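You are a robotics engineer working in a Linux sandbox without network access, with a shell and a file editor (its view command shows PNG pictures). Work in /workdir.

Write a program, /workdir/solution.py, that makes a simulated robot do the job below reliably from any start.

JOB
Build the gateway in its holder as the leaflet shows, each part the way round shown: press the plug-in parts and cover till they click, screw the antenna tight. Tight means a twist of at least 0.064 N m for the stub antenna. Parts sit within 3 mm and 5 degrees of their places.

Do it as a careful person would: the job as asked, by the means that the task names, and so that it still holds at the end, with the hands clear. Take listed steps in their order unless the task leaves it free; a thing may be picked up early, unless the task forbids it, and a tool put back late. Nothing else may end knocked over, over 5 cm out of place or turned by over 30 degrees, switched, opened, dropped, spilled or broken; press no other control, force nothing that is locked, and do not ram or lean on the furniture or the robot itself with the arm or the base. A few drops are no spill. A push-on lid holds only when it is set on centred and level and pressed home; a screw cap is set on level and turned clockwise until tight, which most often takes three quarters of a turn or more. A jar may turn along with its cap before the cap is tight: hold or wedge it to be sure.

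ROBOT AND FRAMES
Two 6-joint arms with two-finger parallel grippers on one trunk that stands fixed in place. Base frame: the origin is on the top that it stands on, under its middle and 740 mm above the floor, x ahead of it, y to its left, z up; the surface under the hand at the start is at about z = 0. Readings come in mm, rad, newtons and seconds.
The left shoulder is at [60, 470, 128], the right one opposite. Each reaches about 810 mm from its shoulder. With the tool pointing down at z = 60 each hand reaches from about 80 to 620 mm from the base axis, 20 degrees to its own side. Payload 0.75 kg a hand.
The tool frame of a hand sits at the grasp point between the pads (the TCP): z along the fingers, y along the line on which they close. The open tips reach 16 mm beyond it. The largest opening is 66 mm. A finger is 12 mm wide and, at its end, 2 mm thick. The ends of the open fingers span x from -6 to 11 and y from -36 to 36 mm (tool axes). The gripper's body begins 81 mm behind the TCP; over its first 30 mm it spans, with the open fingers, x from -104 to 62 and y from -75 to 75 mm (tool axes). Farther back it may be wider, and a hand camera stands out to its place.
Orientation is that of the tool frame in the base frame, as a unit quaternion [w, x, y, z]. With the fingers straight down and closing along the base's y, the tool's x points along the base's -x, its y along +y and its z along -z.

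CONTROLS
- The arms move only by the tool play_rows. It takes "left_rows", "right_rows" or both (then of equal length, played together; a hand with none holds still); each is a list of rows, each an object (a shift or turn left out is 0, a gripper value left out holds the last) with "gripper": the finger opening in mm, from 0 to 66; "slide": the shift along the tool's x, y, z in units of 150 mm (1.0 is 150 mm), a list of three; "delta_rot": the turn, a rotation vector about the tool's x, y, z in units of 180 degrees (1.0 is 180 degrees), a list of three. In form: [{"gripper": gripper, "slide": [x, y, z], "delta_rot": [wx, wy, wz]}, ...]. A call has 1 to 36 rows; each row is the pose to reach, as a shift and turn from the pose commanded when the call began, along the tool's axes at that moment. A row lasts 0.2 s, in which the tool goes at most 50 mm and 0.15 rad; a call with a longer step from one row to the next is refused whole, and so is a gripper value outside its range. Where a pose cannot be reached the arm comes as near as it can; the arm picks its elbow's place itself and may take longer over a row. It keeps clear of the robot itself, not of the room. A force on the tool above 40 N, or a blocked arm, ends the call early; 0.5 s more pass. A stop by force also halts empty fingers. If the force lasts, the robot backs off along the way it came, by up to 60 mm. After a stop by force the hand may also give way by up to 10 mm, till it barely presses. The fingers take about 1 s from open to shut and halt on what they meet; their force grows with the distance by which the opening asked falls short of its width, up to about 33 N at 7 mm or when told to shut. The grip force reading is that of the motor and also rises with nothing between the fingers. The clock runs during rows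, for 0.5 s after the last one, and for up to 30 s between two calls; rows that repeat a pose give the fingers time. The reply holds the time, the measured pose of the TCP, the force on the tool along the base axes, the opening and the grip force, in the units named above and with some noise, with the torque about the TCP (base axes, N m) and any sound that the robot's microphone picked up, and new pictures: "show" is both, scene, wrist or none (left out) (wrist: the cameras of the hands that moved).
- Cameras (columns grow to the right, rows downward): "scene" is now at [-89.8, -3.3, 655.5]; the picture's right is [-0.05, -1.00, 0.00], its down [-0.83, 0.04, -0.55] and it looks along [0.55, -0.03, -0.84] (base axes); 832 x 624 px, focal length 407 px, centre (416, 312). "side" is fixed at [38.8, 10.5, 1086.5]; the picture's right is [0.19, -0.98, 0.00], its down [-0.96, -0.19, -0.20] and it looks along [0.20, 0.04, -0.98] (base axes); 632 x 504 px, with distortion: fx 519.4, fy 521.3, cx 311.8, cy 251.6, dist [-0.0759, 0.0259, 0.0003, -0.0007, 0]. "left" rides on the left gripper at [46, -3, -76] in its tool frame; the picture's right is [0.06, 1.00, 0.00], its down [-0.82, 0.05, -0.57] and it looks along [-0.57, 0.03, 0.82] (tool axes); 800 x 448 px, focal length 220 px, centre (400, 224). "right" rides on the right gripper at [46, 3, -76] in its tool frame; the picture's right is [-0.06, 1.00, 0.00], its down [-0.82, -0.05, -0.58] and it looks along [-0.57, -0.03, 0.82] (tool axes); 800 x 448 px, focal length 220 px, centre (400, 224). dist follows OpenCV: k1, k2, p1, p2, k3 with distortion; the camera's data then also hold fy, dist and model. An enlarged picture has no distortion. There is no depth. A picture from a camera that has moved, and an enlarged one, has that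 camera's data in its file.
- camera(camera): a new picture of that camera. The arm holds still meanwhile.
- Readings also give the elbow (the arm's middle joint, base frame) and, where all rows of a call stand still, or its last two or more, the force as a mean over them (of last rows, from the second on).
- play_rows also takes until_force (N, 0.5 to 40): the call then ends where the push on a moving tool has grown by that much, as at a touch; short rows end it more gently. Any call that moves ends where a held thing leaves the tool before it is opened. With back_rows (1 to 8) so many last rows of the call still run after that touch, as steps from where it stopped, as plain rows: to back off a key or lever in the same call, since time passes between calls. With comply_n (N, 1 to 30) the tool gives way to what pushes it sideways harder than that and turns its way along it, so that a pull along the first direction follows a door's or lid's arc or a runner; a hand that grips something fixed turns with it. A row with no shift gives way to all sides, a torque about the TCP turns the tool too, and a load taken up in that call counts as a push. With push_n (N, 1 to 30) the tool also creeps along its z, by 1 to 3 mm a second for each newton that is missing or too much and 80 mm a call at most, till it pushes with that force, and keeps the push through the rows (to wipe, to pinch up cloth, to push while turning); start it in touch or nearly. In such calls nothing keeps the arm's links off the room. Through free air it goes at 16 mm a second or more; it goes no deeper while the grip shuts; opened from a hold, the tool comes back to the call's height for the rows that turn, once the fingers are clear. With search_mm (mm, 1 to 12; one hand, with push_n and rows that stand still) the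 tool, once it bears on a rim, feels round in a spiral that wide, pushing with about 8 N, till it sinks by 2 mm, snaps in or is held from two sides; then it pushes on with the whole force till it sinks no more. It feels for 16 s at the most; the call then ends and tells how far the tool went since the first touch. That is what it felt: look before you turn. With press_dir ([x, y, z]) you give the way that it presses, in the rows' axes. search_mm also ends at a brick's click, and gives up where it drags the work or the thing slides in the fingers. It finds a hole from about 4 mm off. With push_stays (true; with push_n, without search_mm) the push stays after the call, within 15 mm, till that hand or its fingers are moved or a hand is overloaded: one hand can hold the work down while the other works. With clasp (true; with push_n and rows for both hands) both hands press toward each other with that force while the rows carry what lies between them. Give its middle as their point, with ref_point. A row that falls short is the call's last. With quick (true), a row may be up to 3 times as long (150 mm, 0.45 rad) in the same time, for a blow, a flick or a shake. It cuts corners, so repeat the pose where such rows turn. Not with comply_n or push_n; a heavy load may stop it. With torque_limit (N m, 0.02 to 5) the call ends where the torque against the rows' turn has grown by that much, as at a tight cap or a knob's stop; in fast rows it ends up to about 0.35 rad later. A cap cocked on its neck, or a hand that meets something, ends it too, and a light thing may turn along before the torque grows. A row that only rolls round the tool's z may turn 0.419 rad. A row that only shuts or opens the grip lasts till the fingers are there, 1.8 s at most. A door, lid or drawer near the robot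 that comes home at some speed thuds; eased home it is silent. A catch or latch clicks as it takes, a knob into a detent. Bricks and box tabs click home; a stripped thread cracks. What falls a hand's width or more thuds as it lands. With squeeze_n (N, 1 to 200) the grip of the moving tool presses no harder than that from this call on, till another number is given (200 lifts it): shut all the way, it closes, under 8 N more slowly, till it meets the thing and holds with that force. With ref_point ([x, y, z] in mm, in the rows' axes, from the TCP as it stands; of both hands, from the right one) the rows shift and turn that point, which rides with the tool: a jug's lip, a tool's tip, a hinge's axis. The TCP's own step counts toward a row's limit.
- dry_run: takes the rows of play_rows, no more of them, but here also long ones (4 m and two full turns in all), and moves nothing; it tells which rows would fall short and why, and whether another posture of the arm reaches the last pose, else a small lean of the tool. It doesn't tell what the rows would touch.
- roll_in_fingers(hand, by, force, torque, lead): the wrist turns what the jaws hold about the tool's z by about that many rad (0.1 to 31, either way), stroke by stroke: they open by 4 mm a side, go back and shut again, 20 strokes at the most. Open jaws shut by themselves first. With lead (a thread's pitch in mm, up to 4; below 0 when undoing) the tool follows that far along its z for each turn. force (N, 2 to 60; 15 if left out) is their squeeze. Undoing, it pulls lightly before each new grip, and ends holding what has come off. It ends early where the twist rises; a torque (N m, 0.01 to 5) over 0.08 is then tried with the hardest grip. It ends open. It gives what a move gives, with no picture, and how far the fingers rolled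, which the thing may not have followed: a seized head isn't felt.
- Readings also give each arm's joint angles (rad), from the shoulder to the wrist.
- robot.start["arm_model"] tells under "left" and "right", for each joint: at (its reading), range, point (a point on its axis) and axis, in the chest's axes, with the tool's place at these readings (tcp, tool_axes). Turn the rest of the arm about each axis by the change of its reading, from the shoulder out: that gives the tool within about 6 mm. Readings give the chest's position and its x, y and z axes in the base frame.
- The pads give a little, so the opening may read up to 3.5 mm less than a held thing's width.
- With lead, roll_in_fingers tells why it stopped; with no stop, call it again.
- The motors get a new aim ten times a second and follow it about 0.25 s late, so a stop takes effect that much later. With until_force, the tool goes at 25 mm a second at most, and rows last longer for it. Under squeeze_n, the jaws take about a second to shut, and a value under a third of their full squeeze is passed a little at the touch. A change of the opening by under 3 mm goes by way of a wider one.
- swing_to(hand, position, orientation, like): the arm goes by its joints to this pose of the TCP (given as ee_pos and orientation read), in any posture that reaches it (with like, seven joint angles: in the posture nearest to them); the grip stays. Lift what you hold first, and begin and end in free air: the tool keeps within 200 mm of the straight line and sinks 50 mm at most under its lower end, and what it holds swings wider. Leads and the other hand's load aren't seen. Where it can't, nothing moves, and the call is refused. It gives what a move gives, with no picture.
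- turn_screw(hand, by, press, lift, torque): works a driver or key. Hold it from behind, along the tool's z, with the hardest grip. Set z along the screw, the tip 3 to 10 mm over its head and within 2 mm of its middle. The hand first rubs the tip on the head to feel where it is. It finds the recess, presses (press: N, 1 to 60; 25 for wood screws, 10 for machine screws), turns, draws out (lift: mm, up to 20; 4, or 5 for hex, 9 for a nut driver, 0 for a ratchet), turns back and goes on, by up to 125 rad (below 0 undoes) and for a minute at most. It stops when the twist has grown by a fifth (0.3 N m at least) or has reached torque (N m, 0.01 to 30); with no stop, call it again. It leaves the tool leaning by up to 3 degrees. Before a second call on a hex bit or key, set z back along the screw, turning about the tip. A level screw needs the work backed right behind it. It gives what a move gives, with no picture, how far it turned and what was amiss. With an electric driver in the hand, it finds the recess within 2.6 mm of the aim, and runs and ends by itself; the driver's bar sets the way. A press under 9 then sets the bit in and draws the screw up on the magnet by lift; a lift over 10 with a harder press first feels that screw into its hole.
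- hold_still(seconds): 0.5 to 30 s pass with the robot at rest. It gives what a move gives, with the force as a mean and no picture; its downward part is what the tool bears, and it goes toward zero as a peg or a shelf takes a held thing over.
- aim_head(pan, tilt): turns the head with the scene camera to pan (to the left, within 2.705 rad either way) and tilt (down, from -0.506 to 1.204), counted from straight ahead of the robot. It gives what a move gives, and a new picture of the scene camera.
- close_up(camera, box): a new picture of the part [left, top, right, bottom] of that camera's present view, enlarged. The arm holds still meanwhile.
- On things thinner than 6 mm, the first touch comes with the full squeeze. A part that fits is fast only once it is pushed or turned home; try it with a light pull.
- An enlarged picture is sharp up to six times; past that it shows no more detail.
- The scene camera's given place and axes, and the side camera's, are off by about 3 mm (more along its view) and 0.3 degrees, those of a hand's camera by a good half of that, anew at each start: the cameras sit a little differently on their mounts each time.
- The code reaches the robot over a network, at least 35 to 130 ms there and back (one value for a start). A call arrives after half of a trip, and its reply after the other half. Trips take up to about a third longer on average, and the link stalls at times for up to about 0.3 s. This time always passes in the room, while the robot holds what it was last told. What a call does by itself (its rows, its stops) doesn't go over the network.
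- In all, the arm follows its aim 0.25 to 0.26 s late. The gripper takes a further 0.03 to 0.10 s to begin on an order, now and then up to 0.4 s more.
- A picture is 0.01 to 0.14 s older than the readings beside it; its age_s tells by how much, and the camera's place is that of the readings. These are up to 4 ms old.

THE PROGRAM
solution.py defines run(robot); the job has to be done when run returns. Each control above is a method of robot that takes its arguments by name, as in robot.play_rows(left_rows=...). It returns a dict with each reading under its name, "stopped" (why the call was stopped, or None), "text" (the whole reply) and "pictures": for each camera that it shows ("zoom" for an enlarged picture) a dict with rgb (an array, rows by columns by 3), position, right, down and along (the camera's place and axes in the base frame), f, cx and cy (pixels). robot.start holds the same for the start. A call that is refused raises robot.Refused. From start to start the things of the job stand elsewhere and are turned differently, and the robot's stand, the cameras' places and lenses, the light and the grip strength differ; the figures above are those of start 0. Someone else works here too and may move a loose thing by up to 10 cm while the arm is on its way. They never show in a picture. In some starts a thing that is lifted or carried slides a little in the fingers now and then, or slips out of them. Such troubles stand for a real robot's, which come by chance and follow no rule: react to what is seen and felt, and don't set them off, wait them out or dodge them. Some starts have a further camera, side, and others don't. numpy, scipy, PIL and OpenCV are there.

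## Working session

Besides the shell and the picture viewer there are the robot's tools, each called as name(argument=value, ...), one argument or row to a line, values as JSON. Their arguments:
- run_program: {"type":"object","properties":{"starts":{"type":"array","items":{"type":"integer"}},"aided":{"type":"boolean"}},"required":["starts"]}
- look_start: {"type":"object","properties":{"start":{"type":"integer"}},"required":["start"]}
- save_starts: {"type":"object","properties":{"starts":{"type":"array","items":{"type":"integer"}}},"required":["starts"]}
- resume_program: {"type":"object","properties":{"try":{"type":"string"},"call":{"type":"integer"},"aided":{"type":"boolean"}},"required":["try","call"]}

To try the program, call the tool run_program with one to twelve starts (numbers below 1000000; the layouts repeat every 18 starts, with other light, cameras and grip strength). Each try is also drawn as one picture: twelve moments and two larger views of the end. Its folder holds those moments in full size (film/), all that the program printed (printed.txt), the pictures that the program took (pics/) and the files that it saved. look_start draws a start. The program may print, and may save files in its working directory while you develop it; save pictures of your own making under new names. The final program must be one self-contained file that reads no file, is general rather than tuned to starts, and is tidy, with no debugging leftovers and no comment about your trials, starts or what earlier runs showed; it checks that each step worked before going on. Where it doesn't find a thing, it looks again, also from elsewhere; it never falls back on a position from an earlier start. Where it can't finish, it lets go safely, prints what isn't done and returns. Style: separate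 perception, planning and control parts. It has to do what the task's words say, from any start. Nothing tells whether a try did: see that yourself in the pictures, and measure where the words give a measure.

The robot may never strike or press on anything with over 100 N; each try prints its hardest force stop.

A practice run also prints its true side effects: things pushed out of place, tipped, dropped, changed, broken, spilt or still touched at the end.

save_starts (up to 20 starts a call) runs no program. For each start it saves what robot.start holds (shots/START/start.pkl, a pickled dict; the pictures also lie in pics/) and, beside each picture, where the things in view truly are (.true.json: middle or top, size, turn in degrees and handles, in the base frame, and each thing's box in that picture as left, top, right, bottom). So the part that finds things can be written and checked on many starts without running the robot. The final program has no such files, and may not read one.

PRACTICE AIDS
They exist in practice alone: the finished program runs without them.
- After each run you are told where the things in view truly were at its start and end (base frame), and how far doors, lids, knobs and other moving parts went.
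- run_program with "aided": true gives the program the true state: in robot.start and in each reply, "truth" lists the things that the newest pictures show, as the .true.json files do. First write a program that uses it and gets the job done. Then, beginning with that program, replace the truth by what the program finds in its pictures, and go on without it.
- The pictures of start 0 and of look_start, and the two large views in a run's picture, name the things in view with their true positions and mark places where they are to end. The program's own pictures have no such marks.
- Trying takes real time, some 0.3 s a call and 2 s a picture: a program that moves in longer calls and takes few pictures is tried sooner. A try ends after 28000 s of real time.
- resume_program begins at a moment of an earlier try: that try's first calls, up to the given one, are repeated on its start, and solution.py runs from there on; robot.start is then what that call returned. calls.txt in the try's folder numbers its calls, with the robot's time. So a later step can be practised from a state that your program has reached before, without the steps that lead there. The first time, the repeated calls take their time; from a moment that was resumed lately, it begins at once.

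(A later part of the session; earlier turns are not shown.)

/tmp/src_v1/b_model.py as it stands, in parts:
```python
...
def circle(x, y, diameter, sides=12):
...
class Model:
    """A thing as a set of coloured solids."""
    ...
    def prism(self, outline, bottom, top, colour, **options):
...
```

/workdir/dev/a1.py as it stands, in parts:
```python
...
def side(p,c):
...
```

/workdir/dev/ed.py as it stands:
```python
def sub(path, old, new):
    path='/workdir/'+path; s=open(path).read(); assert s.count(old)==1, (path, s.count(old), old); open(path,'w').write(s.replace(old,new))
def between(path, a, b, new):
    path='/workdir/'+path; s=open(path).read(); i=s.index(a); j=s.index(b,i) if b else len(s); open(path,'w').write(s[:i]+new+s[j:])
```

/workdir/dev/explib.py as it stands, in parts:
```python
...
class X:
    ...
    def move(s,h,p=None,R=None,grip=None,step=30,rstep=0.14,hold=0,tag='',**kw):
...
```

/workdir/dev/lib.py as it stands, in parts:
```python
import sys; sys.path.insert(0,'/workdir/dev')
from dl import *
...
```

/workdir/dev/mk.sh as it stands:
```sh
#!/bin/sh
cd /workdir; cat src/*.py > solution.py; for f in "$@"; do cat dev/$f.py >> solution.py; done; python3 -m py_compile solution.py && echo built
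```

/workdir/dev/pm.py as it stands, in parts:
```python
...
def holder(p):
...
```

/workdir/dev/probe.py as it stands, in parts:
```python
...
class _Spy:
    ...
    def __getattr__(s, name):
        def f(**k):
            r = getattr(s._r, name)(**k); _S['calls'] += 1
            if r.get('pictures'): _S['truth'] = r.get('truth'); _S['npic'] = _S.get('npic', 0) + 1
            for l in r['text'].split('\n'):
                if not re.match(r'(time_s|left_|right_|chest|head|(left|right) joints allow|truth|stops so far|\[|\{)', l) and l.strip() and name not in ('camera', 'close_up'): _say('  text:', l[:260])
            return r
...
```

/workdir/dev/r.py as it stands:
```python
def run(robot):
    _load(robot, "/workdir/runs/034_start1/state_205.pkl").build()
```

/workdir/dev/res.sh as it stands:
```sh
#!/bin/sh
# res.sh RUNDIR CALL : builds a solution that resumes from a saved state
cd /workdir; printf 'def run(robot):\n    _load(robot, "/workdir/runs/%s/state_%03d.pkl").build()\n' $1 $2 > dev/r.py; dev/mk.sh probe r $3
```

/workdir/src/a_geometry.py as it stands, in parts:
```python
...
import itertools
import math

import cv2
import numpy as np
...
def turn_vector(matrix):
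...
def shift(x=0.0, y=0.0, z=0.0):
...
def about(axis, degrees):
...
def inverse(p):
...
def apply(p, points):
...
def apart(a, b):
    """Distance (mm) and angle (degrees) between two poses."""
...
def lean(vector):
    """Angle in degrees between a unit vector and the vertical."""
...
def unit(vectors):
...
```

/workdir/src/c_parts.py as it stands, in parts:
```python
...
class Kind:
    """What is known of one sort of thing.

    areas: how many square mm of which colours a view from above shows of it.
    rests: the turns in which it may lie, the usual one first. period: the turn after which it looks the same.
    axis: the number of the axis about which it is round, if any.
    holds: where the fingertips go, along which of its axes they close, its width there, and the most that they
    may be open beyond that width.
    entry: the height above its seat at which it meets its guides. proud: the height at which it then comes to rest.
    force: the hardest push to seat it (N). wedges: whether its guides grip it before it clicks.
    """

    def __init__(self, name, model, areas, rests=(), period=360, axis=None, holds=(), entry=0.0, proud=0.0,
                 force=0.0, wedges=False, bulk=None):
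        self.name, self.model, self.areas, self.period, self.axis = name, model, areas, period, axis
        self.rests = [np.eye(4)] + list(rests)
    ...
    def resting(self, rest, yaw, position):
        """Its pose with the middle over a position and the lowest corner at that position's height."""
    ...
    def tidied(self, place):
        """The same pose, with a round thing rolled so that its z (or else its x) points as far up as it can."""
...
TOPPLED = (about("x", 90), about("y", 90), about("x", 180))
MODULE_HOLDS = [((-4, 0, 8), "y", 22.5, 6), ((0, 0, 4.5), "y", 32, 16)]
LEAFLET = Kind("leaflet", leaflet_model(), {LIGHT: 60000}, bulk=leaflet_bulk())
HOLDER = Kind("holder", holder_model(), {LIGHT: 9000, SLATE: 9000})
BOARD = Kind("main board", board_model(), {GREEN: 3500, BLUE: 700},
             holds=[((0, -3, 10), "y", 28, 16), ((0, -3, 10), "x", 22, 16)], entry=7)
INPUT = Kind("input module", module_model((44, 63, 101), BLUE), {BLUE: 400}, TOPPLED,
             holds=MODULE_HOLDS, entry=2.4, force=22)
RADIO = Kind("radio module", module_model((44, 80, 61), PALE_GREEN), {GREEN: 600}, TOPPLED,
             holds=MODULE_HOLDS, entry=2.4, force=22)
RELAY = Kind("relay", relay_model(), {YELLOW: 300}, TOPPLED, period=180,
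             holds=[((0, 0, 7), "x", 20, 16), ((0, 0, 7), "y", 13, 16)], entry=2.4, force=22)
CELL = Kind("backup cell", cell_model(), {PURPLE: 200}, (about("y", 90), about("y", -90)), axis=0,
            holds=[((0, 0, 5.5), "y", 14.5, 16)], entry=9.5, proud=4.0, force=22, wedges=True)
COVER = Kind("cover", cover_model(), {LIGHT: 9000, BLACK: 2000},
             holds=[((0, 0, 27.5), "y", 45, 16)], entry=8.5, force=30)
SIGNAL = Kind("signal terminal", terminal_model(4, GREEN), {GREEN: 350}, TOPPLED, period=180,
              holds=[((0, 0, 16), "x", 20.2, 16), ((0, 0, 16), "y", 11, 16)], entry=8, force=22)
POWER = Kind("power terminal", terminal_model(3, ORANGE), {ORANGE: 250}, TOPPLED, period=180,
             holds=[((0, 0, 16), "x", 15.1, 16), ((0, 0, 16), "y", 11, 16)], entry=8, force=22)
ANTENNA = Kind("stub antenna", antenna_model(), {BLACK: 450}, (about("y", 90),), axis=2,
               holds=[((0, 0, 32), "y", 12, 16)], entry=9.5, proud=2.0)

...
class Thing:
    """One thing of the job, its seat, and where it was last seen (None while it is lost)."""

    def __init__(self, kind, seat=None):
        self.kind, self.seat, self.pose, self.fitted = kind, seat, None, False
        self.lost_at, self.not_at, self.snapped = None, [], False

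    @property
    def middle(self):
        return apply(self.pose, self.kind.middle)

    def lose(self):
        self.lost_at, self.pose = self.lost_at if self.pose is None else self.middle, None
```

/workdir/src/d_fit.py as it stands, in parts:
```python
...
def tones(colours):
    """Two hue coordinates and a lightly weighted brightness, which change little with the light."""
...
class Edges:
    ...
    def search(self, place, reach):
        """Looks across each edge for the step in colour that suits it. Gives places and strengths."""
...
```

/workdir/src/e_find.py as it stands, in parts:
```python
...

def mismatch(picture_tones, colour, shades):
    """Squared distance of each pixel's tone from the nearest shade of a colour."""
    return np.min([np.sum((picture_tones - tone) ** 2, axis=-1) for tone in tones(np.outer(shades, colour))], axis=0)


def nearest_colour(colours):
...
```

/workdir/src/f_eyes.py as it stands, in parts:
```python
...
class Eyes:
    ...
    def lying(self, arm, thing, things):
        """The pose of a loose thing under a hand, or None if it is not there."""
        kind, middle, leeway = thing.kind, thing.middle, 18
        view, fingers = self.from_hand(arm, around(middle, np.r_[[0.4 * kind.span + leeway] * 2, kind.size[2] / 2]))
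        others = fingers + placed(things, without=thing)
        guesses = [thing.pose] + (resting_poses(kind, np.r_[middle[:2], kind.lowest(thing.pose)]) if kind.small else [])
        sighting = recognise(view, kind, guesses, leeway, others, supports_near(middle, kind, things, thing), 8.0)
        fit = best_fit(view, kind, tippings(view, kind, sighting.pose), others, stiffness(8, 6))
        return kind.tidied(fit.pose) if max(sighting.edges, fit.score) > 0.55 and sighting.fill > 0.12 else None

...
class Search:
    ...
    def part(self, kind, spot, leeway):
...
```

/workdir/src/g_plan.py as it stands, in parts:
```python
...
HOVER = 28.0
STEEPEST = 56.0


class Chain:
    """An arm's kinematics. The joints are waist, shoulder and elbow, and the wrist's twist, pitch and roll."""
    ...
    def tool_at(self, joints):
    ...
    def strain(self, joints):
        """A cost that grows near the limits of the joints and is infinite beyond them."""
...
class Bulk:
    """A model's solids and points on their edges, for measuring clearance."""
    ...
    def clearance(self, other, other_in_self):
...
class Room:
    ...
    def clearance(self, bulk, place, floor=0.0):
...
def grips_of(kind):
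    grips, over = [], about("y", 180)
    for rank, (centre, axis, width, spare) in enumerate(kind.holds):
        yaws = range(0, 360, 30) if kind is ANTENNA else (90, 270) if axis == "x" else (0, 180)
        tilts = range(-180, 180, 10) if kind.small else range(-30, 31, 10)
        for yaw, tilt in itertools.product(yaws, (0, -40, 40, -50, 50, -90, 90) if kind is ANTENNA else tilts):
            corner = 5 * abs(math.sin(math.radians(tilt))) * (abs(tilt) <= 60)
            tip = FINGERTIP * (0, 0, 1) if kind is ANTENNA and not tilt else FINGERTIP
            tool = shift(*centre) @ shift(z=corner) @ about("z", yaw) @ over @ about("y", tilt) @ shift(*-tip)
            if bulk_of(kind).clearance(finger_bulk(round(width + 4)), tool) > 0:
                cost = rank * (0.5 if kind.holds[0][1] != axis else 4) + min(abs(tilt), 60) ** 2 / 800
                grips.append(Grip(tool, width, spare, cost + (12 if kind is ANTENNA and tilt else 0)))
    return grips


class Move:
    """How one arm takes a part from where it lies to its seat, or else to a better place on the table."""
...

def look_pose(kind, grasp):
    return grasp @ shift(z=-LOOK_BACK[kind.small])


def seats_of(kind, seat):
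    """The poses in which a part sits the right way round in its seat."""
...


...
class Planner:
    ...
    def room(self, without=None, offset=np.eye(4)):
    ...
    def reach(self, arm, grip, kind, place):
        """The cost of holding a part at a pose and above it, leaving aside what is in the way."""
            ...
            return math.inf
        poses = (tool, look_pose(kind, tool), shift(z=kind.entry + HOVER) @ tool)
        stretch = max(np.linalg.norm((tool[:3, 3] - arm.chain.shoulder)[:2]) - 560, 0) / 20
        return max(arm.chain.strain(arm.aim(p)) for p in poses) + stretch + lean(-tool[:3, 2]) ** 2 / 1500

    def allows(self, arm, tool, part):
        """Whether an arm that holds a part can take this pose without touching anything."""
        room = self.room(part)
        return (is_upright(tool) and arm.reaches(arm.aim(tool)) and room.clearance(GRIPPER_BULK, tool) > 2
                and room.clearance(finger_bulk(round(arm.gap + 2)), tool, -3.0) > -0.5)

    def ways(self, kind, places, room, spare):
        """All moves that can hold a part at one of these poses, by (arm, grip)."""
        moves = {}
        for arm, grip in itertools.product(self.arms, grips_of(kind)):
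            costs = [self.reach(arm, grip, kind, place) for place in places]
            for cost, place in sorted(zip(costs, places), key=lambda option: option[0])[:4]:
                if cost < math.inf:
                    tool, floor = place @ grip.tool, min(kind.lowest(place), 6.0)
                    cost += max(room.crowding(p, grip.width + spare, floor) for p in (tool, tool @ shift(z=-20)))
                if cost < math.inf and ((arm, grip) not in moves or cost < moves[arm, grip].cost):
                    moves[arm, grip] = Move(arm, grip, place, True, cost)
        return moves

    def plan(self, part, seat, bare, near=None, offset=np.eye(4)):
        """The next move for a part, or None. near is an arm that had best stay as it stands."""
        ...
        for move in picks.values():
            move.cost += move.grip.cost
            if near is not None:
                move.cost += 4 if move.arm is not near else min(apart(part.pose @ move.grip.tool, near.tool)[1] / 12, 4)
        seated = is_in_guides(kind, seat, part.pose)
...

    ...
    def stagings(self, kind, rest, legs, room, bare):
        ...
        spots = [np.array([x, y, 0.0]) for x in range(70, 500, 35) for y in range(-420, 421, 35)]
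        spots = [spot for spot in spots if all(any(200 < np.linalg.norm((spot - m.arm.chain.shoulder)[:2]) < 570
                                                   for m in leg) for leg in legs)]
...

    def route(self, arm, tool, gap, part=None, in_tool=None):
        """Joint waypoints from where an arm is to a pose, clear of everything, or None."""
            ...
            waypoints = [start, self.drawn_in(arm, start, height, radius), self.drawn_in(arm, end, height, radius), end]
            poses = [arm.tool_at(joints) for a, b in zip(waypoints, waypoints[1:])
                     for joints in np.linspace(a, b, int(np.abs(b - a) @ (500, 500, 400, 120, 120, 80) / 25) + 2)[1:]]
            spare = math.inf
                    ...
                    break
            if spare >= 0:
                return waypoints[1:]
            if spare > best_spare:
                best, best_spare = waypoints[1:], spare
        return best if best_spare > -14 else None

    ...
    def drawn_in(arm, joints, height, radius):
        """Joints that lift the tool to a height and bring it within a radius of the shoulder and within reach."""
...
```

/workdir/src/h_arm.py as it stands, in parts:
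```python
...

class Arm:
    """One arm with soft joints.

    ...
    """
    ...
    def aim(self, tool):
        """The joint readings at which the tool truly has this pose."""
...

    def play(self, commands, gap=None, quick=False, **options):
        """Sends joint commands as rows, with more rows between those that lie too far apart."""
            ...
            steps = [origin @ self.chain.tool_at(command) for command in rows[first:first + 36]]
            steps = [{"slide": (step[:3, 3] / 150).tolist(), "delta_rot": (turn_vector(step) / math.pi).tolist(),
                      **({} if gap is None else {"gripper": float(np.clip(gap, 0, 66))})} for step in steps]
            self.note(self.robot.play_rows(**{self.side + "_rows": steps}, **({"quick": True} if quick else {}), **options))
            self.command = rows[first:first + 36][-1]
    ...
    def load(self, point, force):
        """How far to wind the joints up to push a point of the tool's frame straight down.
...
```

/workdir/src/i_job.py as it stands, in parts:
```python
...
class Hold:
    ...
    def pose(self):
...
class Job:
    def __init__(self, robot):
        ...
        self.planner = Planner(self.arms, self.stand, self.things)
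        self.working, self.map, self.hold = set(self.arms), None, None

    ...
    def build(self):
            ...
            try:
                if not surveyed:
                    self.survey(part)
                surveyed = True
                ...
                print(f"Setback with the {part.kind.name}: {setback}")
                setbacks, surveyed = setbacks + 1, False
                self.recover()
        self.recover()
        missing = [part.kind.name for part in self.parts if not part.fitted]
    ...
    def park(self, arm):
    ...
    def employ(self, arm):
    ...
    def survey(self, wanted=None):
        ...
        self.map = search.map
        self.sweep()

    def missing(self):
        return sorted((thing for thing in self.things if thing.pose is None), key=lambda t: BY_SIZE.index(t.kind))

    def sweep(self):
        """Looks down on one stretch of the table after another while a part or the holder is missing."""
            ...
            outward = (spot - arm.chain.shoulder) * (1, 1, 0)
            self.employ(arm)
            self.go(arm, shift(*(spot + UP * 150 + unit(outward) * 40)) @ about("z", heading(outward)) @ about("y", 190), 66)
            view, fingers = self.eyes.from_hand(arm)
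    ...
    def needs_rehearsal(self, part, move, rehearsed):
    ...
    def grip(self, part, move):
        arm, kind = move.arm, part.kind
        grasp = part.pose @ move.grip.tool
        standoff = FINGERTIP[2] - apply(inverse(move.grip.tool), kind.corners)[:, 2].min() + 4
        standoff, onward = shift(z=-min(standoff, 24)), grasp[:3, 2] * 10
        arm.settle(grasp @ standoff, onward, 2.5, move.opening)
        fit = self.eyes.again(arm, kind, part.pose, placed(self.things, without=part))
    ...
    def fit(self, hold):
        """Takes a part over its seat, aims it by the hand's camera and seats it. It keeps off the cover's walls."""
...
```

```bash
cd /workdir && python3 - <<'EOF'
import sys; sys.path.insert(0,'/workdir/dev')
from ed import *
sub('src/a_geometry.py','import math\n','import math\nimport re\n')
# holds with explicit cost
sub('src/c_parts.py','''    holds: where the fingertips go, along which of its axes they close, its width there, and the most that they
    may be open beyond that width.''','''    holds: where the fingertips go, along which of its axes they close, its width there, the most that they may be
    open beyond that width, and a cost for being a poorer hold.''')
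sub('src/c_parts.py','[((-4, 0, 8), "y", 22.5, 6), ((0, 0, 4.5), "y", 32, 16)]','[((-4, 0, 8), "y", 22.5, 6, 0), ((0, 0, 4.5), "y", 32, 16, 4), ((0, 0, 2.5), "x", 46, 16, 5)]')
sub('src/c_parts.py','[((0, -3, 10), "y", 28, 16), ((0, -3, 10), "x", 22, 16)]','[((0, -3, 10), "y", 28, 16, 0), ((0, -3, 10), "x", 22, 16, 0.5)]')
sub('src/c_parts.py','[((0, 0, 7), "x", 20, 16), ((0, 0, 7), "y", 13, 16)]','[((0, 0, 7), "x", 20, 16, 0), ((0, 0, 7), "y", 13, 16, 0.5)]')
sub('src/c_parts.py','holds=[((0, 0, 5.5), "y", 14.5, 16)], entry=9.5, proud=4.0, force=22, wedges=True)','holds=[((0, 0, 5.5), "y", 14.5, 16, 0), ((-0.6, 0, 5.5), "x", 24, 16, 9)],\n            entry=9.5, proud=4.0, force=22, wedges=True)')
sub('src/c_parts.py','((0, 0, 27.5), "y", 45, 16)','((0, 0, 27.5), "y", 45, 16, 0)')
sub('src/c_parts.py','[((0, 0, 16), "x", 20.2, 16), ((0, 0, 16), "y", 11, 16)]','[((0, 0, 16), "x", 20.2, 16, 0), ((0, 0, 16), "y", 11, 16, 0.5)]')
sub('src/c_parts.py','[((0, 0, 16), "x", 15.1, 16), ((0, 0, 16), "y", 11, 16)]','[((0, 0, 16), "x", 15.1, 16, 0), ((0, 0, 16), "y", 11, 16, 0.5)]')
sub('src/c_parts.py','((0, 0, 32), "y", 12, 16)','((0, 0, 32), "y", 12, 16, 0)')
sub('src/c_parts.py','''    """One thing of the job, its seat, and where it was last seen (None while it is lost)."""''','''    """One thing of the job, its seat, and where it was last seen (None while it is lost).

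    not_at: places where it was sought in vain. tried: the arms and tool poses with which it was gone for.
    """''')
sub('src/c_parts.py','self.lost_at, self.not_at, self.snapped = None, [], False','self.lost_at, self.not_at, self.tried, self.snapped = None, [], [], False')
sub('src/g_plan.py','for rank, (centre, axis, width, spare) in enumerate(kind.holds):','for centre, axis, width, spare, poorness in kind.holds:')
sub('src/g_plan.py','cost = rank * (0.5 if kind.holds[0][1] != axis else 4) + min(abs(tilt), 60) ** 2 / 800','cost = poorness + min(abs(tilt), 60) ** 2 / 800')
# gloss
sub('src/e_find.py','''def mismatch(picture_tones, colour, shades):
    """Squared distance of each pixel's tone from the nearest shade of a colour."""
    return np.min([np.sum((picture_tones - tone) ** 2, axis=-1) for tone in tones(np.outer(shades, colour))], axis=0)
''','''def mismatch(picture_tones, colour, shades):
    """Squared distance of each pixel's tone from the nearest shade of a colour. A strong colour may also gleam."""
    colours = list(np.outer(shades, colour)) + [np.multiply(colour, 0.75) + 35] * int(np.ptp(colour) > 65)
    return np.min([np.sum((picture_tones - tone) ** 2, axis=-1) for tone in tones(colours)], axis=0)
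''')
sub('src/f_eyes.py','''        return kind.tidied(fit.pose) if max(sighting.edges, fit.score) > 0.55 and sighting.fill > 0.12 else None''',
'''        edges = max(sighting.edges, fit.score)
        return kind.tidied(fit.pose) if edges > 0.55 and sighting.fill > (0.12 if edges < 0.72 else 0.0) else None''')
# self-clearance by dry run
sub('src/h_arm.py','''    def play(self, commands, gap=None, quick=False, **options):''','''    def is_refused(self, path, last):
        """Asks the robot whether it would fall short of any of the last joints of a path, to keep clear of itself."""
        origin, rows, vector = inverse(self.chain.tool_at(self.command)), [], np.zeros(3)
        for joints in path:
            step = origin @ self.chain.tool_at(joints)
            short = turn_vector(step)
            vector = min(short, short - 2 * math.pi * unit(short), key=lambda option: np.linalg.norm(option - vector))
            rows.append(row(step[:3, 3], vector))
        short = re.search(r"fall short: row (?:\\d+, )*(\\d+)", self.robot.dry_run(**{self.side + "_rows": rows})["text"])
        return short is not None and int(short.group(1)) > len(rows) - last

    def play(self, commands, gap=None, quick=False, **options):''')
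sub('src/h_arm.py','''            steps = [{"slide": (step[:3, 3] / 150).tolist(), "delta_rot": (turn_vector(step) / math.pi).tolist(),
                      **({} if gap is None else {"gripper": float(np.clip(gap, 0, 66))})} for step in steps]
''','''            steps = [row(step[:3, 3], turn_vector(step), gap) for step in steps]
''')
sub('src/h_arm.py','''class Arm:''','''def row(slide, rotation, gap=None):
    fingers = {} if gap is None else {"gripper": float(np.clip(gap, 0, 66))}
    return {"slide": (slide / 150).tolist(), "delta_rot": (rotation / math.pi).tolist(), **fingers}


class Arm:''')
sub('src/g_plan.py','''def look_pose(kind, grasp):''','''def toward_body(arm, tool):
    """The way from a hand to the mast or its arm's foot if it is near one of them, else None."""
    for axis, radius in ((arm.chain.shoulder, 195), (np.zeros(3), 170)):
        for way in (axis - apply(tool, [(0, 0, 0), (0, 0, -110)])) * (1, 1, 0):
            if np.linalg.norm(way) < radius:
                return unit(way)
    return None


def look_pose(kind, grasp):''')
sub('src/g_plan.py','''        poses = (tool, look_pose(kind, tool), shift(z=kind.entry + HOVER) @ tool)
        stretch = max(np.linalg.norm((tool[:3, 3] - arm.chain.shoulder)[:2]) - 560, 0) / 20
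        return max(arm.chain.strain(arm.aim(p)) for p in poses) + stretch + lean(-tool[:3, 2]) ** 2 / 1500
''','''        stretch = max(np.linalg.norm((tool[:3, 3] - arm.chain.shoulder)[:2]) - 560, 0) / 20
        return max(arm.chain.strain(arm.aim(p)) for p in stations(kind, tool)) + stretch + lean(-tool[:3, 2]) ** 2 / 1500

    @staticmethod
    def meets_body(arm, kind, tool):
        """Whether the robot would keep a hand, with a little to spare, from holding a part at a pose or above it."""
        way = toward_body(arm, tool)
        if way is None:
            return False
        goals = [arm.aim(shift(*way * 5) @ place) for place in stations(kind, tool)]
        aloft = np.r_[goals[0][0], -0.1, 1.7, 0, 1.5, goals[0][5]]
        path = np.vstack([np.linspace(arm.goal, aloft, 7)[1:], np.linspace(aloft, goals[0], 5)[1:-1], goals])
        return arm.is_refused(path, len(goals))
''')
sub('src/g_plan.py','''def seats_of(kind, seat):''','''def stations(kind, grasp):
    """The poses of a hand that takes a part: looking, gripping, and lifting."""
    return look_pose(kind, grasp), grasp, shift(z=kind.entry + HOVER) @ grasp


def seats_of(kind, seat):''')
sub('src/g_plan.py','''                if cost < math.inf and ((arm, grip) not in moves or cost < moves[arm, grip].cost):
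                    moves[arm, grip] = Move(arm, grip, place, True, cost)
''','''                    if cost < (moves[arm, grip].cost if (arm, grip) in moves else math.inf):
                        if not self.meets_body(arm, kind, tool):
                            moves[arm, grip] = Move(arm, grip, place, True, cost)
''')
sub('src/g_plan.py','''            move.cost += move.grip.cost
''','''            grasp = part.pose @ move.grip.tool
            move.cost += move.grip.cost + 1.5 * sum(arm is move.arm and apart(tool, grasp) < (15, 0) and apart(tool, grasp)[1] < 8
                                                    for arm, tool in part.tried)
''')
sub('src/g_plan.py','''            move.cost += move.grip.cost + 1.5 * sum(arm is move.arm and apart(tool, grasp) < (15, 0) and apart(tool, grasp)[1] < 8
                                                    for arm, tool in part.tried)
''','''            repeats = sum(arm is move.arm and np.all(np.less(apart(tool, grasp), (15, 8))) for arm, tool in part.tried)
            move.cost += move.grip.cost + 1.5 * repeats
''')
sub('src/g_plan.py','min(apart(part.pose @ move.grip.tool, near.tool)[1] / 12, 4)','min(apart(grasp, near.tool)[1] / 12, 4)')
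sub('src/g_plan.py','''        spots = [spot for spot in spots if all(any(200 < np.linalg''','''        spots = [spot for spot in spots if np.linalg.norm(spot) > 190]
        spots = [spot for spot in spots if all(any(240 < np.linalg''')
sub('src/g_plan.py','''            if spare >= 0:
                return waypoints[1:]
            if spare > best_spare:
                best, best_spare = waypoints[1:], spare
''','''            if spare > best_spare and any(toward_body(arm, place) is not None for place in poses):
                spare -= 100 * arm.is_refused(np.vstack([np.linspace(a, b, 11)[1:] for a, b in legs]), 30)
            if spare >= 0:
                return waypoints[1:]
            if spare > best_spare:
                best, best_spare = waypoints[1:], spare
''')
sub('src/g_plan.py','''            poses = [arm.tool_at(joints) for a, b in zip(waypoints, waypoints[1:])
''','''            legs = list(zip(waypoints, waypoints[1:]))
            poses = [arm.tool_at(joints) for a, b in legs
''')
EOF
grep -n "def route" -A32 src/g_plan.py
```

```text
309:    def route(self, arm, tool, gap, part=None, in_tool=None):
310-        """Joint waypoints from where an arm is to a pose, clear of everything, or None."""
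311-        room, start, end = self.room(part), arm.joints, arm.aim(tool)
312-        bulks = [(finger_bulk(round(gap)), np.eye(4)), (GRIPPER_BULK, np.eye(4))]
313-        bulks += [] if part is None else [(bulk_of(part.kind), in_tool)]
314-        best, best_spare = None, -math.inf
315-        for height, radius in ((0, 700), (110, 700), (130, 470), (180, 470), (130, 370), (220, 330), (330, 300)):
316-            waypoints = [start, self.drawn_in(arm, start, height, radius), self.drawn_in(arm, end, height, radius), end]
317-            legs = list(zip(waypoints, waypoints[1:]))
318-            poses = [arm.tool_at(joints) for a, b in legs
319-                     for joints in np.linspace(a, b, int(np.abs(b - a) @ (500, 500, 400, 120, 120, 80) / 25) + 2)[1:]]
320-            spare = math.inf
321-            for place in poses:
322-                wanted = min(22, 2 + 0.35 * min(apart(place, arm.tool)[0], apart(place, tool)[0]))
323-                spare = min([spare] + [room.clearance(bulk, place @ inner, 6.0) - wanted for bulk, inner in bulks])
324-                if spare < best_spare:
325-                    break
326-            if spare > best_spare and any(toward_body(arm, place) is not None for place in poses):
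327-                spare -= 100 * arm.is_refused(np.vstack([np.linspace(a, b, 11)[1:] for a, b in legs]), 30)
328-            if spare >= 0:
329-                return waypoints[1:]
330-            if spare > best_spare:
331-                best, best_spare = waypoints[1:], spare
332-        return best if best_spare > -14 else None
333-
334-    @staticmethod
335-    def drawn_in(arm, joints, height, radius):
336-        """Joints that lift the tool to a height and bring it within a radius of the shoulder and within reach."""
337-        tool = arm.tool_at(joints)
338-        outward = (tool[:3, 3] - arm.chain.shoulder) * (1, 1, 0)
339-        distance = np.linalg.norm(outward)
340-        if tool[2, 3] >= height and distance <= radius:
341-            return joints
```

```bash
cd /workdir && python3 - <<'EOF'
import sys; sys.path.insert(0,'/workdir/dev')
from ed import *
sub('src/g_plan.py','''        spots = [spot for spot in spots if np.linalg.norm(spot) > 190]
        spots = [spot for spot in spots if all(any(240 < np.linalg''','''        spots = [spot for spot in spots if all(any(220 < np.linalg''')
sub('src/g_plan.py','''            if cost < math.inf:
                found.append(Move(best''','''            if cost < math.inf and not any(self.meets_body(m.arm, kind, place @ m.grip.tool) for _, m in best):
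                found.append(Move(best''')
sub('src/g_plan.py','''        for height, radius in ((0, 700), (110, 700), (130, 470), (180, 470), (130, 370), (220, 330), (330, 300)):
            waypoints = [start, self.drawn_in(arm, start, height, radius), self.drawn_in(arm, end, height, radius), end]
''','''        for lane in LANES:
            waypoints = [start, self.in_lane(arm, start, *lane), self.in_lane(arm, end, *lane), end]
''')
sub('src/g_plan.py','''    def drawn_in(arm, joints, height, radius):
        """Joints that lift the tool to a height and bring it within a radius of the shoulder and within reach."""''','''    def in_lane(arm, joints, height, nearest, farthest):
        """Joints that lift the tool to a height and bring it to a range of distances from the shoulder, within reach."""''')
sub('src/g_plan.py','''        if tool[2, 3] >= height and distance <= radius:
            return joints
        for inward in np.arange(max(distance - radius, 0), distance - 150, 12):''','''        if tool[2, 3] >= height and nearest <= distance <= farthest:
            return joints
        for inward in np.arange(distance - np.clip(distance, nearest, farthest), distance - 150, 12):''')
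sub('src/g_plan.py','''STEEPEST = 56.0
''','''STEEPEST = 56.0
LANES = ((0, 0, 700), (110, 0, 700), (110, 260, 700), (130, 260, 470), (180, 260, 470), (130, 260, 370),
         (220, 260, 330), (330, 260, 300))
''')
sub('src/i_job.py','self.working, self.map, self.hold = set(self.arms), None, None','self.working, self.map, self.hold, self.attempts = set(self.arms), None, None, []')
sub('src/i_job.py','''            try:
                if not surveyed:''','''            self.attempts = []
            try:
                if not surveyed:''')
sub('src/i_job.py','''                setbacks, surveyed = setbacks + 1, False
''','''                setbacks, surveyed = setbacks + 1, False
                part.tried += self.attempts[-1:]
''')
sub('src/i_job.py','''            self.employ(arm)
            if self.needs_rehearsal(part, move, rehearsed):''','''            self.attempts.append((arm, part.pose @ move.grip.tool))
            self.employ(arm)
            if self.needs_rehearsal(part, move, rehearsed):''')
sub('src/i_job.py','''        self.sweep()

''','''        self.sweep()
        for thing in self.missing():
            thing.not_at = []

''')
EOF
cat > dev/x11.py <<'EOF'


def run(robot):
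    import pickle, time, glob, json
    KINDS={'gateway leaflet':LEAFLET,'gateway housing':HOLDER,'main board':BOARD,'gateway cover':COVER,'radio module':RADIO,'input module':INPUT,'relay':RELAY,'backup cell':CELL,'signal terminal':SIGNAL,'power terminal':POWER,'stub antenna':ANTENNA}
    def truth(start):
        seen={}
        for f in sorted(glob.glob(f'/workdir/shots/{start%18}/pics/*.true.json')):
            for t in json.load(open(f))['things']: seen[(t['name'],tuple(t['centre']))]=t
        return list(seen.values())
    j = Job(robot); j.park(j.arms[1]); j.park(j.arms[0])
    n=[0]; old=Arm.is_refused
    def cnt(s,*a): n[0]+=1; return old(s,*a)
    Arm.is_refused=cnt
    for s in range(18):
        tr=truth(s); used=[]
        for th in j.things:
            t=[t for t in tr if KINDS.get(t['name']) is th.kind and t not in used][0]; used.append(t); k=th.kind; th.fitted=False
            c=np.array(t['centre'],float); c[2]=t['foot_top_z'][0] if k is not HOLDER else 0
            th.pose=k.resting(about('x',90) if t['tilt']>60 else np.eye(4),t['yaw'],c) if k is not LEAFLET else shift(*c[:2],0)@about('z',t['yaw'])
        mat=[t for t in tr if t['name']=='kitting mat'][0]
        def bare(spot,r):
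            l=apply(inverse(shift(*mat['centre'])@about('z',mat['yaw'])),spot)
            m=Model(); m.prism(circle(0,0,2*r),0,10,None)
            return np.abs(l[:2]).max()>110+r and j.planner.room().clearance(Bulk(m,8),shift(*spot),-30)>0
        o=[]; t0=time.time()
        for p in j.parts:
            for i in range(4):
                n[0]=0
                m=j.planner.plan(p,j.holder.pose@p.seat,bare)
                if m is None: o.append(p.kind.name[:5]+' NONE(%d) %s'%(n[0],p.middle.round())); break
                k=n[0]; r=j.planner.route(m.arm,look_pose(p.kind,p.pose@m.grip.tool),m.grip.width+30)
                if k or r is None or m.cost>6: o.append('%s %s%.0f/%.0f%s c%.0f (%d)%s'%(p.kind.name[:4] if p.kind.small else p.kind.name[-5:],m.arm.side[0],m.grip.width,lean(-m.grip.tool[:3,2]),'' if m.final else ' STAGE',m.cost,k,' NOROUTE' if r is None else ''))
                p.pose=m.target
                if m.final: break
            p.pose=j.holder.pose@p.seat; p.fitted=True
        print(s,'%.0fs'%(time.time()-t0),' | '.join(o),flush=True)
EOF
dev/mk.sh x11
```

```text
built
```

run_program(
  starts=[4],
  aided=true,
)

```text
start 4: the program ran to its end; ended at 473 s after 2712 calls; force stops 0; side effects: none; picture: runs/039_start4/film.png
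truly, at the start (base frame, mm): main board middle [61.0, 110.0, 16.0], turned -172.0 degrees; radio module middle [346.0, -386.0, 7.0], turned -26.0 degrees; input module middle [63.0, -316.0, 11.0], turned -167.0 degrees; relay middle [69.0, -107.0, 14.0], turned 54.0 degrees; relay middle [360.0, 116.0, 8.0], turned -94.0 degrees; backup cell middle [363.0, 9.0, 7.0], turned -84.0 degrees; gateway cover middle [301.0, 302.0, 19.0], turned -132.0 degrees; signal terminal middle [73.0, 18.0, 13.0], turned 87.0 degrees; power terminal middle [149.0, -322.0, 8.0], turned 95.0 degrees; stub antenna middle [242.0, -260.0, 35.0], turned -86.0 degrees; gateway housing middle [229.0, 50.0, 16.0], turned -90.0 degrees; gateway leaflet middle [550.0, 60.0, 133.0], turned -79.0 degrees; kitting mat middle [162.0, -190.0, 8.0], turned -86.0 degrees
truly, at the end (base frame, mm): main board middle [61.0, 110.0, 16.0], turned -172.0 degrees; radio module middle [346.0, -386.0, 7.0], turned -26.0 degrees; input module middle [63.0, -316.0, 11.0], turned -167.0 degrees; relay middle [69.0, -107.0, 14.0], turned 54.0 degrees; relay middle [360.0, 116.0, 8.0], turned -94.0 degrees; backup cell middle [363.0, 9.0, 7.0], turned -84.0 degrees; gateway cover middle [301.0, 302.0, 19.0], turned -132.0 degrees; signal terminal middle [73.0, 18.0, 13.0], turned 87.0 degrees; power terminal middle [149.0, -322.0, 8.0], turned 95.0 degrees; stub antenna middle [242.0, -260.0, 35.0], turned -86.0 degrees; kitting mat middle [162.0, -190.0, 8.0], turned -86.0 degrees
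0 16s board l28/0 c0 (3) | sign l20/20 c4 (12) | powe r15/10 c0 (21)
1 79s radi r22/10 STAGE c6 (75) | radi l22/0 c0 (81) | rela l20/0 c0 (52) | rela r20/10 c1 (1) | back r14/30 c10 (69) | sign r20/30 c7 (0) | powe r15/10 c0 (10)
2 15s inpu r22/0 c0 (1) | rela r20/0 c0 (1) | sign r20/20 c1 (16) | powe r15/10 c0 (4)
3 37s inpu l22/0 c0 (22) | rela l20/0 c0 (4) | rela r13/10 c1 (26) | back r14/30 c9 (0) | sign r20/30 c10 (49)
4 70s board l28/0 c0 (22) | inpu r46/10 c9 (29) | radi r22/10 c3 (2) | rela r20/10 c0 (45) | sign l20/10 c0 (42) | powe r15/80 STAGE c24 (29) | powe r15/50 STAGE c13 (22) | powe r15/10 c0 (20) | stub r12/0 c0 (16)
5 49s board l22/0 c0 (22) | inpu r22/0 c0 (6) | radi r22/20 c3 (21) | rela r20/10 c0 (9) | sign r20/20 c3 (65) | powe r15/10 c0 (20) | stub r12/0 c0 (17)
6 11s board l28/10 c1 (7) | rela r20/20 c1 (8)
7 51s board l28/0 c0 (1) | radi l22/10 c1 (84) | rela l20/90 STAGE c23 (23) | rela l20/40 STAGE c12 (42) | rela l20/0 c0 (4) | rela r20/10 c1 (3) | back r14/20 c9 (0) | sign r20/50 c12 (0)
8 94s radi r22/10 STAGE c7 (84) | radi l22/0 c0 (61) | rela r20/10 c1 (43) | back r14/30 c9 (0) | sign r11/20 STAGE c9 (84) | sign l20/10 c0 (54)
9 45s board l28/0 c0 (6) | radi r22/10 STAGE c6 (86) | radi l22/0 c0 (69) | sign r20/30 c7 (0)
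10 110s board l28/0 c0 (2) | radi r22/10 STAGE c7 (74) | radi l22/0 c0 (81) | rela r13/20 c4 (19) | back r14/20 STAGE c12 (40) | back l14/0 c2 (49) | sign l20/10 c0 (66) | powe r15/100 STAGE c24 (35) | powe r15/50 c7 (20)
11 26s board l28/0 c0 (2) | radi l22/0 c4 (55) | rela r13/20 c3 (1) | powe r15/20 c2 (8) | stub r12/40 c16 (0)
12 22s board l28/0 c0 (6) | inpu r22/10 c0 (38) | rela r20/20 c2 (1) | powe r15/10 c0 (12)
13 30s inpu r22/20 c1 (43) | rela r20/40 STAGE c13 (22) | rela r20/0 c0 (8) | rela r20/30 c6 (0) | back r14/0 c2 (12)
14 28s inpu r22/0 c0 (3) | back l14/10 STAGE c10 (34) | back l14/10 c2 (4) | powe r15/10 c0 (27)
15 100s board l28/0 c0 (6) | inpu l22/0 c0 (4) | radi r22/0 c0 (28) | rela r20/0 c0 (47) | rela r20/0 c0 (7) | back l24/10 c10 (33) | sign r20/10 c0 (20) | powe r15/90 STAGE c23 (37) | powe r15/50 STAGE c13 (43) | powe r15/10 c0 (64) | stub r12/0 c0 (4)
16 41s board l28/10 c0 (20) | inpu r22/0 c0 (6) | radi r22/20 c3 (2) | rela r20/10 c0 (25) | cover l45/10 c0 (1) | sign l20/10 c0 (24) | powe r15/10 c1 (20) | stub r12/0 c0 (16)
17 38s board l28/10 c2 (9) | rela r20/0 c0 (9) | rela r20/0 c0 (55) | powe r15/90 STAGE c23 (29) | powe r15/50 c7 (14)
```

```bash
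cd /workdir && sed -i 's/((0, 0, 2.5), "x", 46, 16, 5)/((0, 0, 1.9), "x", 46, 16, 4)/' src/c_parts.py && dev/res.sh 036_start4 61
```

```text
built
```

resume_program(
  try="036_start4",
  call=61,
  aided=true,
)

```text
start 4: the program ran to its end; ended at 858 s after 895 calls; force stops 0; side effects: none; picture: runs/040_start4/film.png
truly, at the start (base frame, mm): main board middle [61.0, 110.0, 16.0], turned -172.0 degrees; radio module middle [346.0, -386.0, 7.0], turned -26.0 degrees; input module middle [63.0, -316.0, 11.0], turned -167.0 degrees; relay middle [69.0, -107.0, 14.0], turned 54.0 degrees; relay middle [360.0, 116.0, 8.0], turned -94.0 degrees; backup cell middle [363.0, 9.0, 7.0], turned -84.0 degrees; gateway cover middle [301.0, 302.0, 19.0], turned -132.0 degrees; signal terminal middle [73.0, 18.0, 13.0], turned 87.0 degrees; power terminal middle [149.0, -322.0, 8.0], turned 95.0 degrees; stub antenna middle [242.0, -260.0, 35.0], turned -86.0 degrees; gateway housing middle [229.0, 50.0, 16.0], turned -90.0 degrees; gateway leaflet middle [550.0, 60.0, 133.0], turned -79.0 degrees; kitting mat middle [162.0, -190.0, 8.0], turned -86.0 degrees
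truly, at the end (base frame, mm): main board middle [230.0, 50.0, 33.0], turned -91.0 degrees; radio module middle [227.0, 97.0, 27.0], turned -91.0 degrees; input module middle [226.0, 3.0, 27.0], turned -90.0 degrees; relay middle [259.0, 22.0, 28.0], turned -90.0 degrees; relay middle [259.0, 58.0, 28.0], turned 89.0 degrees; backup cell middle [259.0, 95.0, 27.0], turned -91.0 degrees; gateway cover middle [230.0, 50.0, 35.0], turned -90.0 degrees; signal terminal middle [199.0, 90.0, 33.0], turned -91.0 degrees; power terminal middle [199.0, 20.0, 33.0], turned 89.0 degrees; stub antenna middle [262.0, -11.0, 70.0], turned 41.0 degrees; kitting mat middle [162.0, -190.0, 8.0], turned -86.0 degrees
nna [244 -259 3] right w12 open28 tilt0 seat cost 0.0 1.3s
686.8  lying o080 [0.7 2.7 4.2] turn 5 lean 0.7 low 6.8
686.8   text: every row is in reach
686.8   text: every row is in reach
686.8   text: every row is in reach
686.8   text: every row is in reach
686.8   text: every row is in reach
686.8   text: every row is in reach
686.8   text: every row is in reach
686.8   text: every row is in reach
686.8   text: every row is in reach
686.8   text: every row is in reach
686.8   text: every row is in reach
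686.8   text: every row is in reach
686.8   text: every row is in reach
686.8   text: every row is in reach
686.8   text: every row is in reach
686.8   text: every row is in reach
686.8 plan stub antenna [244 -256 7] right w12 open28 tilt0 seat cost 0.4 1.3s
692.4  settle x1 [0.8 0.1 1.2][0.3 0.1 -0.4]
692.4  again o081 0.92 [0.1 -0.2 1.7][0.0 -0.3 -1.3] 
695.8  settle x2 [-0.1 0.8 0.4][0.1 -0.2 -0.0]
700.0  gripped off by [-0.6 0.0 0.3] gap 11.2
706.8  held o082 0.86 [-0.6 -0.4 1.5][0.4 0.6 0.1] gap 11.2 TRUE-est [-0.3 0.5 -0.5] yaw -140.0 tilt 1 foot 75.0
706.8  fixed o083 0.65 n119 [-0.4 1.2 0.8][-0.8 0.2 0.1] doubt [1.02 0.89]
706.8  BEARING REJECTED
713.8  settle x3 [0.1 0.7 0.4][-0.1 0.1 -0.1]
713.8  held o084 0.85 [-0.1 0.1 0.6][-0.1 0.4 0.1] gap 11.2 TRUE-est [-1.2 1.6 0.2] yaw -140.0 tilt 1 foot 54.0
713.8  fixed o085 0.79 n215 [0.2 -0.2 0.8][-0.0 0.2 0.0] doubt [0.45 0.42]
719.1  settle x3 [-0.1 -0.5 -0.0][0.0 -0.1 0.2]
726.0  descend [0.8 -0.7 -0.7][0.0 -0.1 0.1] aim -2.0 F [2.7 5.2 3.2] -
727.0  bear 4 r0.0 [1.1 -0.7 1.2][0.0 -0.1 0.1] F [3.0 6.5 11.4] -
734.2  settle x1 [0.1 -0.6 -0.6][-0.1 0.0 0.1]
734.2  fixed o086 0.59 n214 [-0.2 1.1 0.8][-0.4 0.1 0.3] doubt [0.40 0.41]
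734.2  again o087 0.85 [-0.5 0.1 0.7][0.7 0.4 2.1] TRUE-est [-0.3 0.9 0.7] yaw -162.0 tilt 0 foot 43.0
738.4  settle x2 [-0.1 0.6 -0.0][-0.2 -0.1 0.4]
749.6  twist 0.092 F [-2.3 -4.6 -1.2] squeeze 0.1 gap 24.2
764.3  twist 0.102 F [1.5 1.3 0.2] squeeze 33.0 gap 11.2
784.8  twist 0.111 F [-0.9 -1.3 -0.4] squeeze 33.1 gap 11.2
804.9  twist 0.098 F [-0.4 -1.4 0.1] squeeze 31.8 gap 11.2
825.3  twist 0.112 F [0.5 -0.2 0.1] squeeze 33.1 gap 10.9
845.4  twist 0.213 F [1.0 0.1 -0.2] squeeze 32.7 gap 10.9
850.7  fixed o088 0.70 n153 [-1.6 0.7 -0.4][-0.4 -0.6 -0.0] doubt [0.74 0.65]
850.7  again o089 0.86 [0.4 -0.4 -0.4][1.2 0.6 0.5] TRUE-est [-0.6 0.9 0.9] yaw 41.0 tilt 0 foot 41.0
850.7 CHECK stub antenna True TRUE-est [0.0 -0.0 0.5] yaw 41.0 tilt 0 foot 41.0
The gateway is built.
```

```bash
cd /workdir && sed -i "s/name not in ('camera', 'close_up')/name not in ('camera', 'close_up', 'dry_run')/" dev/probe.py && grep -av "in reach\|would fall" runs/040_start4/printed.txt | grep -aE "plan|Setback|CHECK|REJ|NOT|LOST|bear|descend|centre|text" | cut -c1-170; dev/res.sh 036_start5 140
```

```text
 84.4 plan input module [63 -315 0] right w46 open62 tilt20 STAGE[315 -280 0] cost 12.0 1.4s
 97.4 plan input module [64 -313 3] right w46 open62 tilt20 STAGE[315 -280 0] cost 12.0 1.4s
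130.5  descend [1.0 0.5 0.7][0.3 -0.4 0.1] aim -3.3 F [-0.4 -0.8 9.7] -
134.8 plan input module [316 -279 1] right w22 open28 tilt0 seat cost 0.0 0.5s
139.3 plan input module [316 -278 0] right w22 open28 tilt0 seat cost 0.1 0.5s
163.3   text: heard: snap
164.8  descend [-0.2 0.0 -0.7][0.2 -0.0 0.2] aim -1.5 F [0.0 1.1 4.4] click
169.3 CHECK input module True TRUE-est [-0.5 -1.0 -0.1] yaw -90.0 tilt 0 foot 20.0
169.3 plan radio module [345 -384 0] right w22 open28 tilt10 seat cost 2.7 0.5s
175.8 plan radio module [348 -381 2] right w22 open28 tilt10 seat cost 2.8 0.5s
213.3   text: heard: snap
214.5  descend [-0.0 0.5 -1.7][-0.2 0.2 0.0] aim -2.0 F [-1.0 -0.1 4.5] click
219.1 CHECK radio module True TRUE-est [0.5 0.0 -0.1] yaw -90.0 tilt 0 foot 20.0
219.1 plan relay [362 118 -0] left w20 open36 tilt0 seat cost 0.0 0.6s
230.7 plan relay [360 119 -1] left w20 open36 tilt0 seat cost 0.1 0.6s
256.4   text: heard: snap
257.6  descend [-0.0 0.5 -1.0][-0.1 0.1 0.0] aim -2.0 F [0.0 -0.3 4.1] click
261.9 CHECK relay True TRUE-est [-1.0 0.0 -0.0] yaw 90.0 tilt 0 foot 20.0
261.9 plan relay [70 -104 2] right w20 open36 tilt0 seat cost 0.0 0.8s
279.0 plan relay [72 -105 4] right w20 open36 tilt0 seat cost 0.1 0.8s
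315.1   text: heard: snap
316.3  descend [-0.3 -0.1 -2.6][-0.1 0.1 0.2] aim -2.0 F [-0.3 0.1 3.8] click
320.6 CHECK relay True TRUE-est [0.0 1.0 -0.0] yaw -90.0 tilt 0 foot 20.0
320.6 plan backup cell [363 11 3] left w14 open30 tilt10 seat cost 1.8 0.4s
332.0 plan backup cell [366 12 -2] left w14 open30 tilt10 seat cost 2.0 0.3s
352.1  NOT ALLOWED True True 30.0 -0.5719797920010965
Setback with the backup cell: it does not sit in the fingers as planned
367.9  descend [-0.3 -1.1 -0.6][-0.3 0.0 -0.1] aim -6.1 F [0.8 0.5 9.3] -
379.2 plan backup cell [363 10 3] left w14 open30 tilt0 seat cost 2.1 0.3s
392.0 plan backup cell [365 12 -2] left w14 open30 tilt0 seat cost 2.7 0.3s
424.5  descend [0.5 -0.2 0.7][0.1 -0.2 -0.3] aim -2.0 F [-0.6 2.1 5.6] -
425.5  bear 6 r0.0 [0.6 0.3 3.5][0.1 -0.2 -0.1] F [-0.9 1.0 6.9] -
425.5   text: heard: snap
426.8  bear 10 r0.0 [0.4 1.1 -1.1][0.2 -0.1 -0.1] F [-0.8 -0.4 9.3] click
431.1 CHECK backup cell True TRUE-est [1.0 0.8 -0.2] yaw -90.0 tilt 1 foot 20.0
431.1 plan cover [304 305 0] left w45 open61 tilt0 seat cost 0.0 0.1s
438.8 plan cover [300 305 -2] left w45 open61 tilt0 seat cost 0.1 0.1s
467.4  descend [-0.5 -1.0 -0.3][-0.4 0.1 -0.3] aim -2.0 F [0.0 -1.2 7.2] -
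467.4   text: heard: snap
468.4  bear 6 r0.0 [-1.2 -2.0 -1.6][-0.5 -0.1 -0.3] F [-2.0 2.0 9.2] click
473.4 CHECK cover True TRUE-est [0.0 -0.0 0.1] yaw -90.0 tilt 0 foot 16.0
473.4 plan signal terminal [73 21 2] left w20 open36 tilt10 seat cost 0.5 0.8s
483.1 plan signal terminal [78 20 1] left w20 open36 tilt20 seat cost 1.4 0.8s
515.3   text: heard: snap
516.7  descend [-0.2 -0.5 1.2][0.1 0.0 -0.1] aim -0.7 F [-1.3 0.5 8.3] click
521.1 CHECK signal terminal True TRUE-est [0.0 0.0 0.5] yaw -90.0 tilt 0 foot 20.0
521.1 plan power terminal [147 -307 10] right w11 open27 tilt100 STAGE[321 -186 8] cost 23.8 1.4s
536.7 plan power terminal [149 -333 9] right w11 open27 tilt50 STAGE[315 -315 0] cost 15.3 1.4s
545.3 plan power terminal [146 -309 5] right w11 open27 tilt110 STAGE[304 -169 8] cost 25.1 1.4s
577.8  descend [1.4 -0.6 -0.8][0.2 -0.4 -0.1] aim -6.7 F [-3.2 -1.6 12.7] -
582.1 plan power terminal [306 -169 7] right w11 open27 tilt40 STAGE[245 -350 0] cost 12.1 1.4s
589.6 plan power terminal [310 -165 11] right w11 open27 tilt40 STAGE[245 -350 0] cost 12.7 1.4s
617.9  descend [0.6 0.3 1.2][-0.0 0.2 -0.0] aim -2.4 F [2.1 -0.3 10.9] -
622.6 plan power terminal [245 -350 1] right w15 open31 tilt10 seat cost 0.5 0.6s
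629.3 plan power terminal [242 -350 1] right w15 open31 tilt10 seat cost 0.5 0.6s
671.5   text: heard: snap
672.8  descend [0.8 -0.4 -0.5][0.1 -0.0 -0.1] aim -2.0 F [-2.0 -2.8 4.8] click
677.9 CHECK power terminal True TRUE-est [0.0 0.0 0.5] yaw 90.0 tilt 0 foot 20.0
677.9 plan stub antenna [244 -259 3] right w12 open28 tilt0 seat cost 0.0 1.3s
686.8 plan stub antenna [244 -256 7] right w12 open28 tilt0 seat cost 0.4 1.3s
706.8  BEARING REJECTED
726.0  descend [0.8 -0.7 -0.7][0.0 -0.1 0.1] aim -2.0 F [2.7 5.2 3.2] -
727.0  bear 4 r0.0 [1.1 -0.7 1.2][0.0 -0.1 0.1] F [3.0 6.5 11.4] -
850.7 CHECK stub antenna True TRUE-est [0.0 -0.0 0.5] yaw 41.0 tilt 0 foot 41.0
built
```

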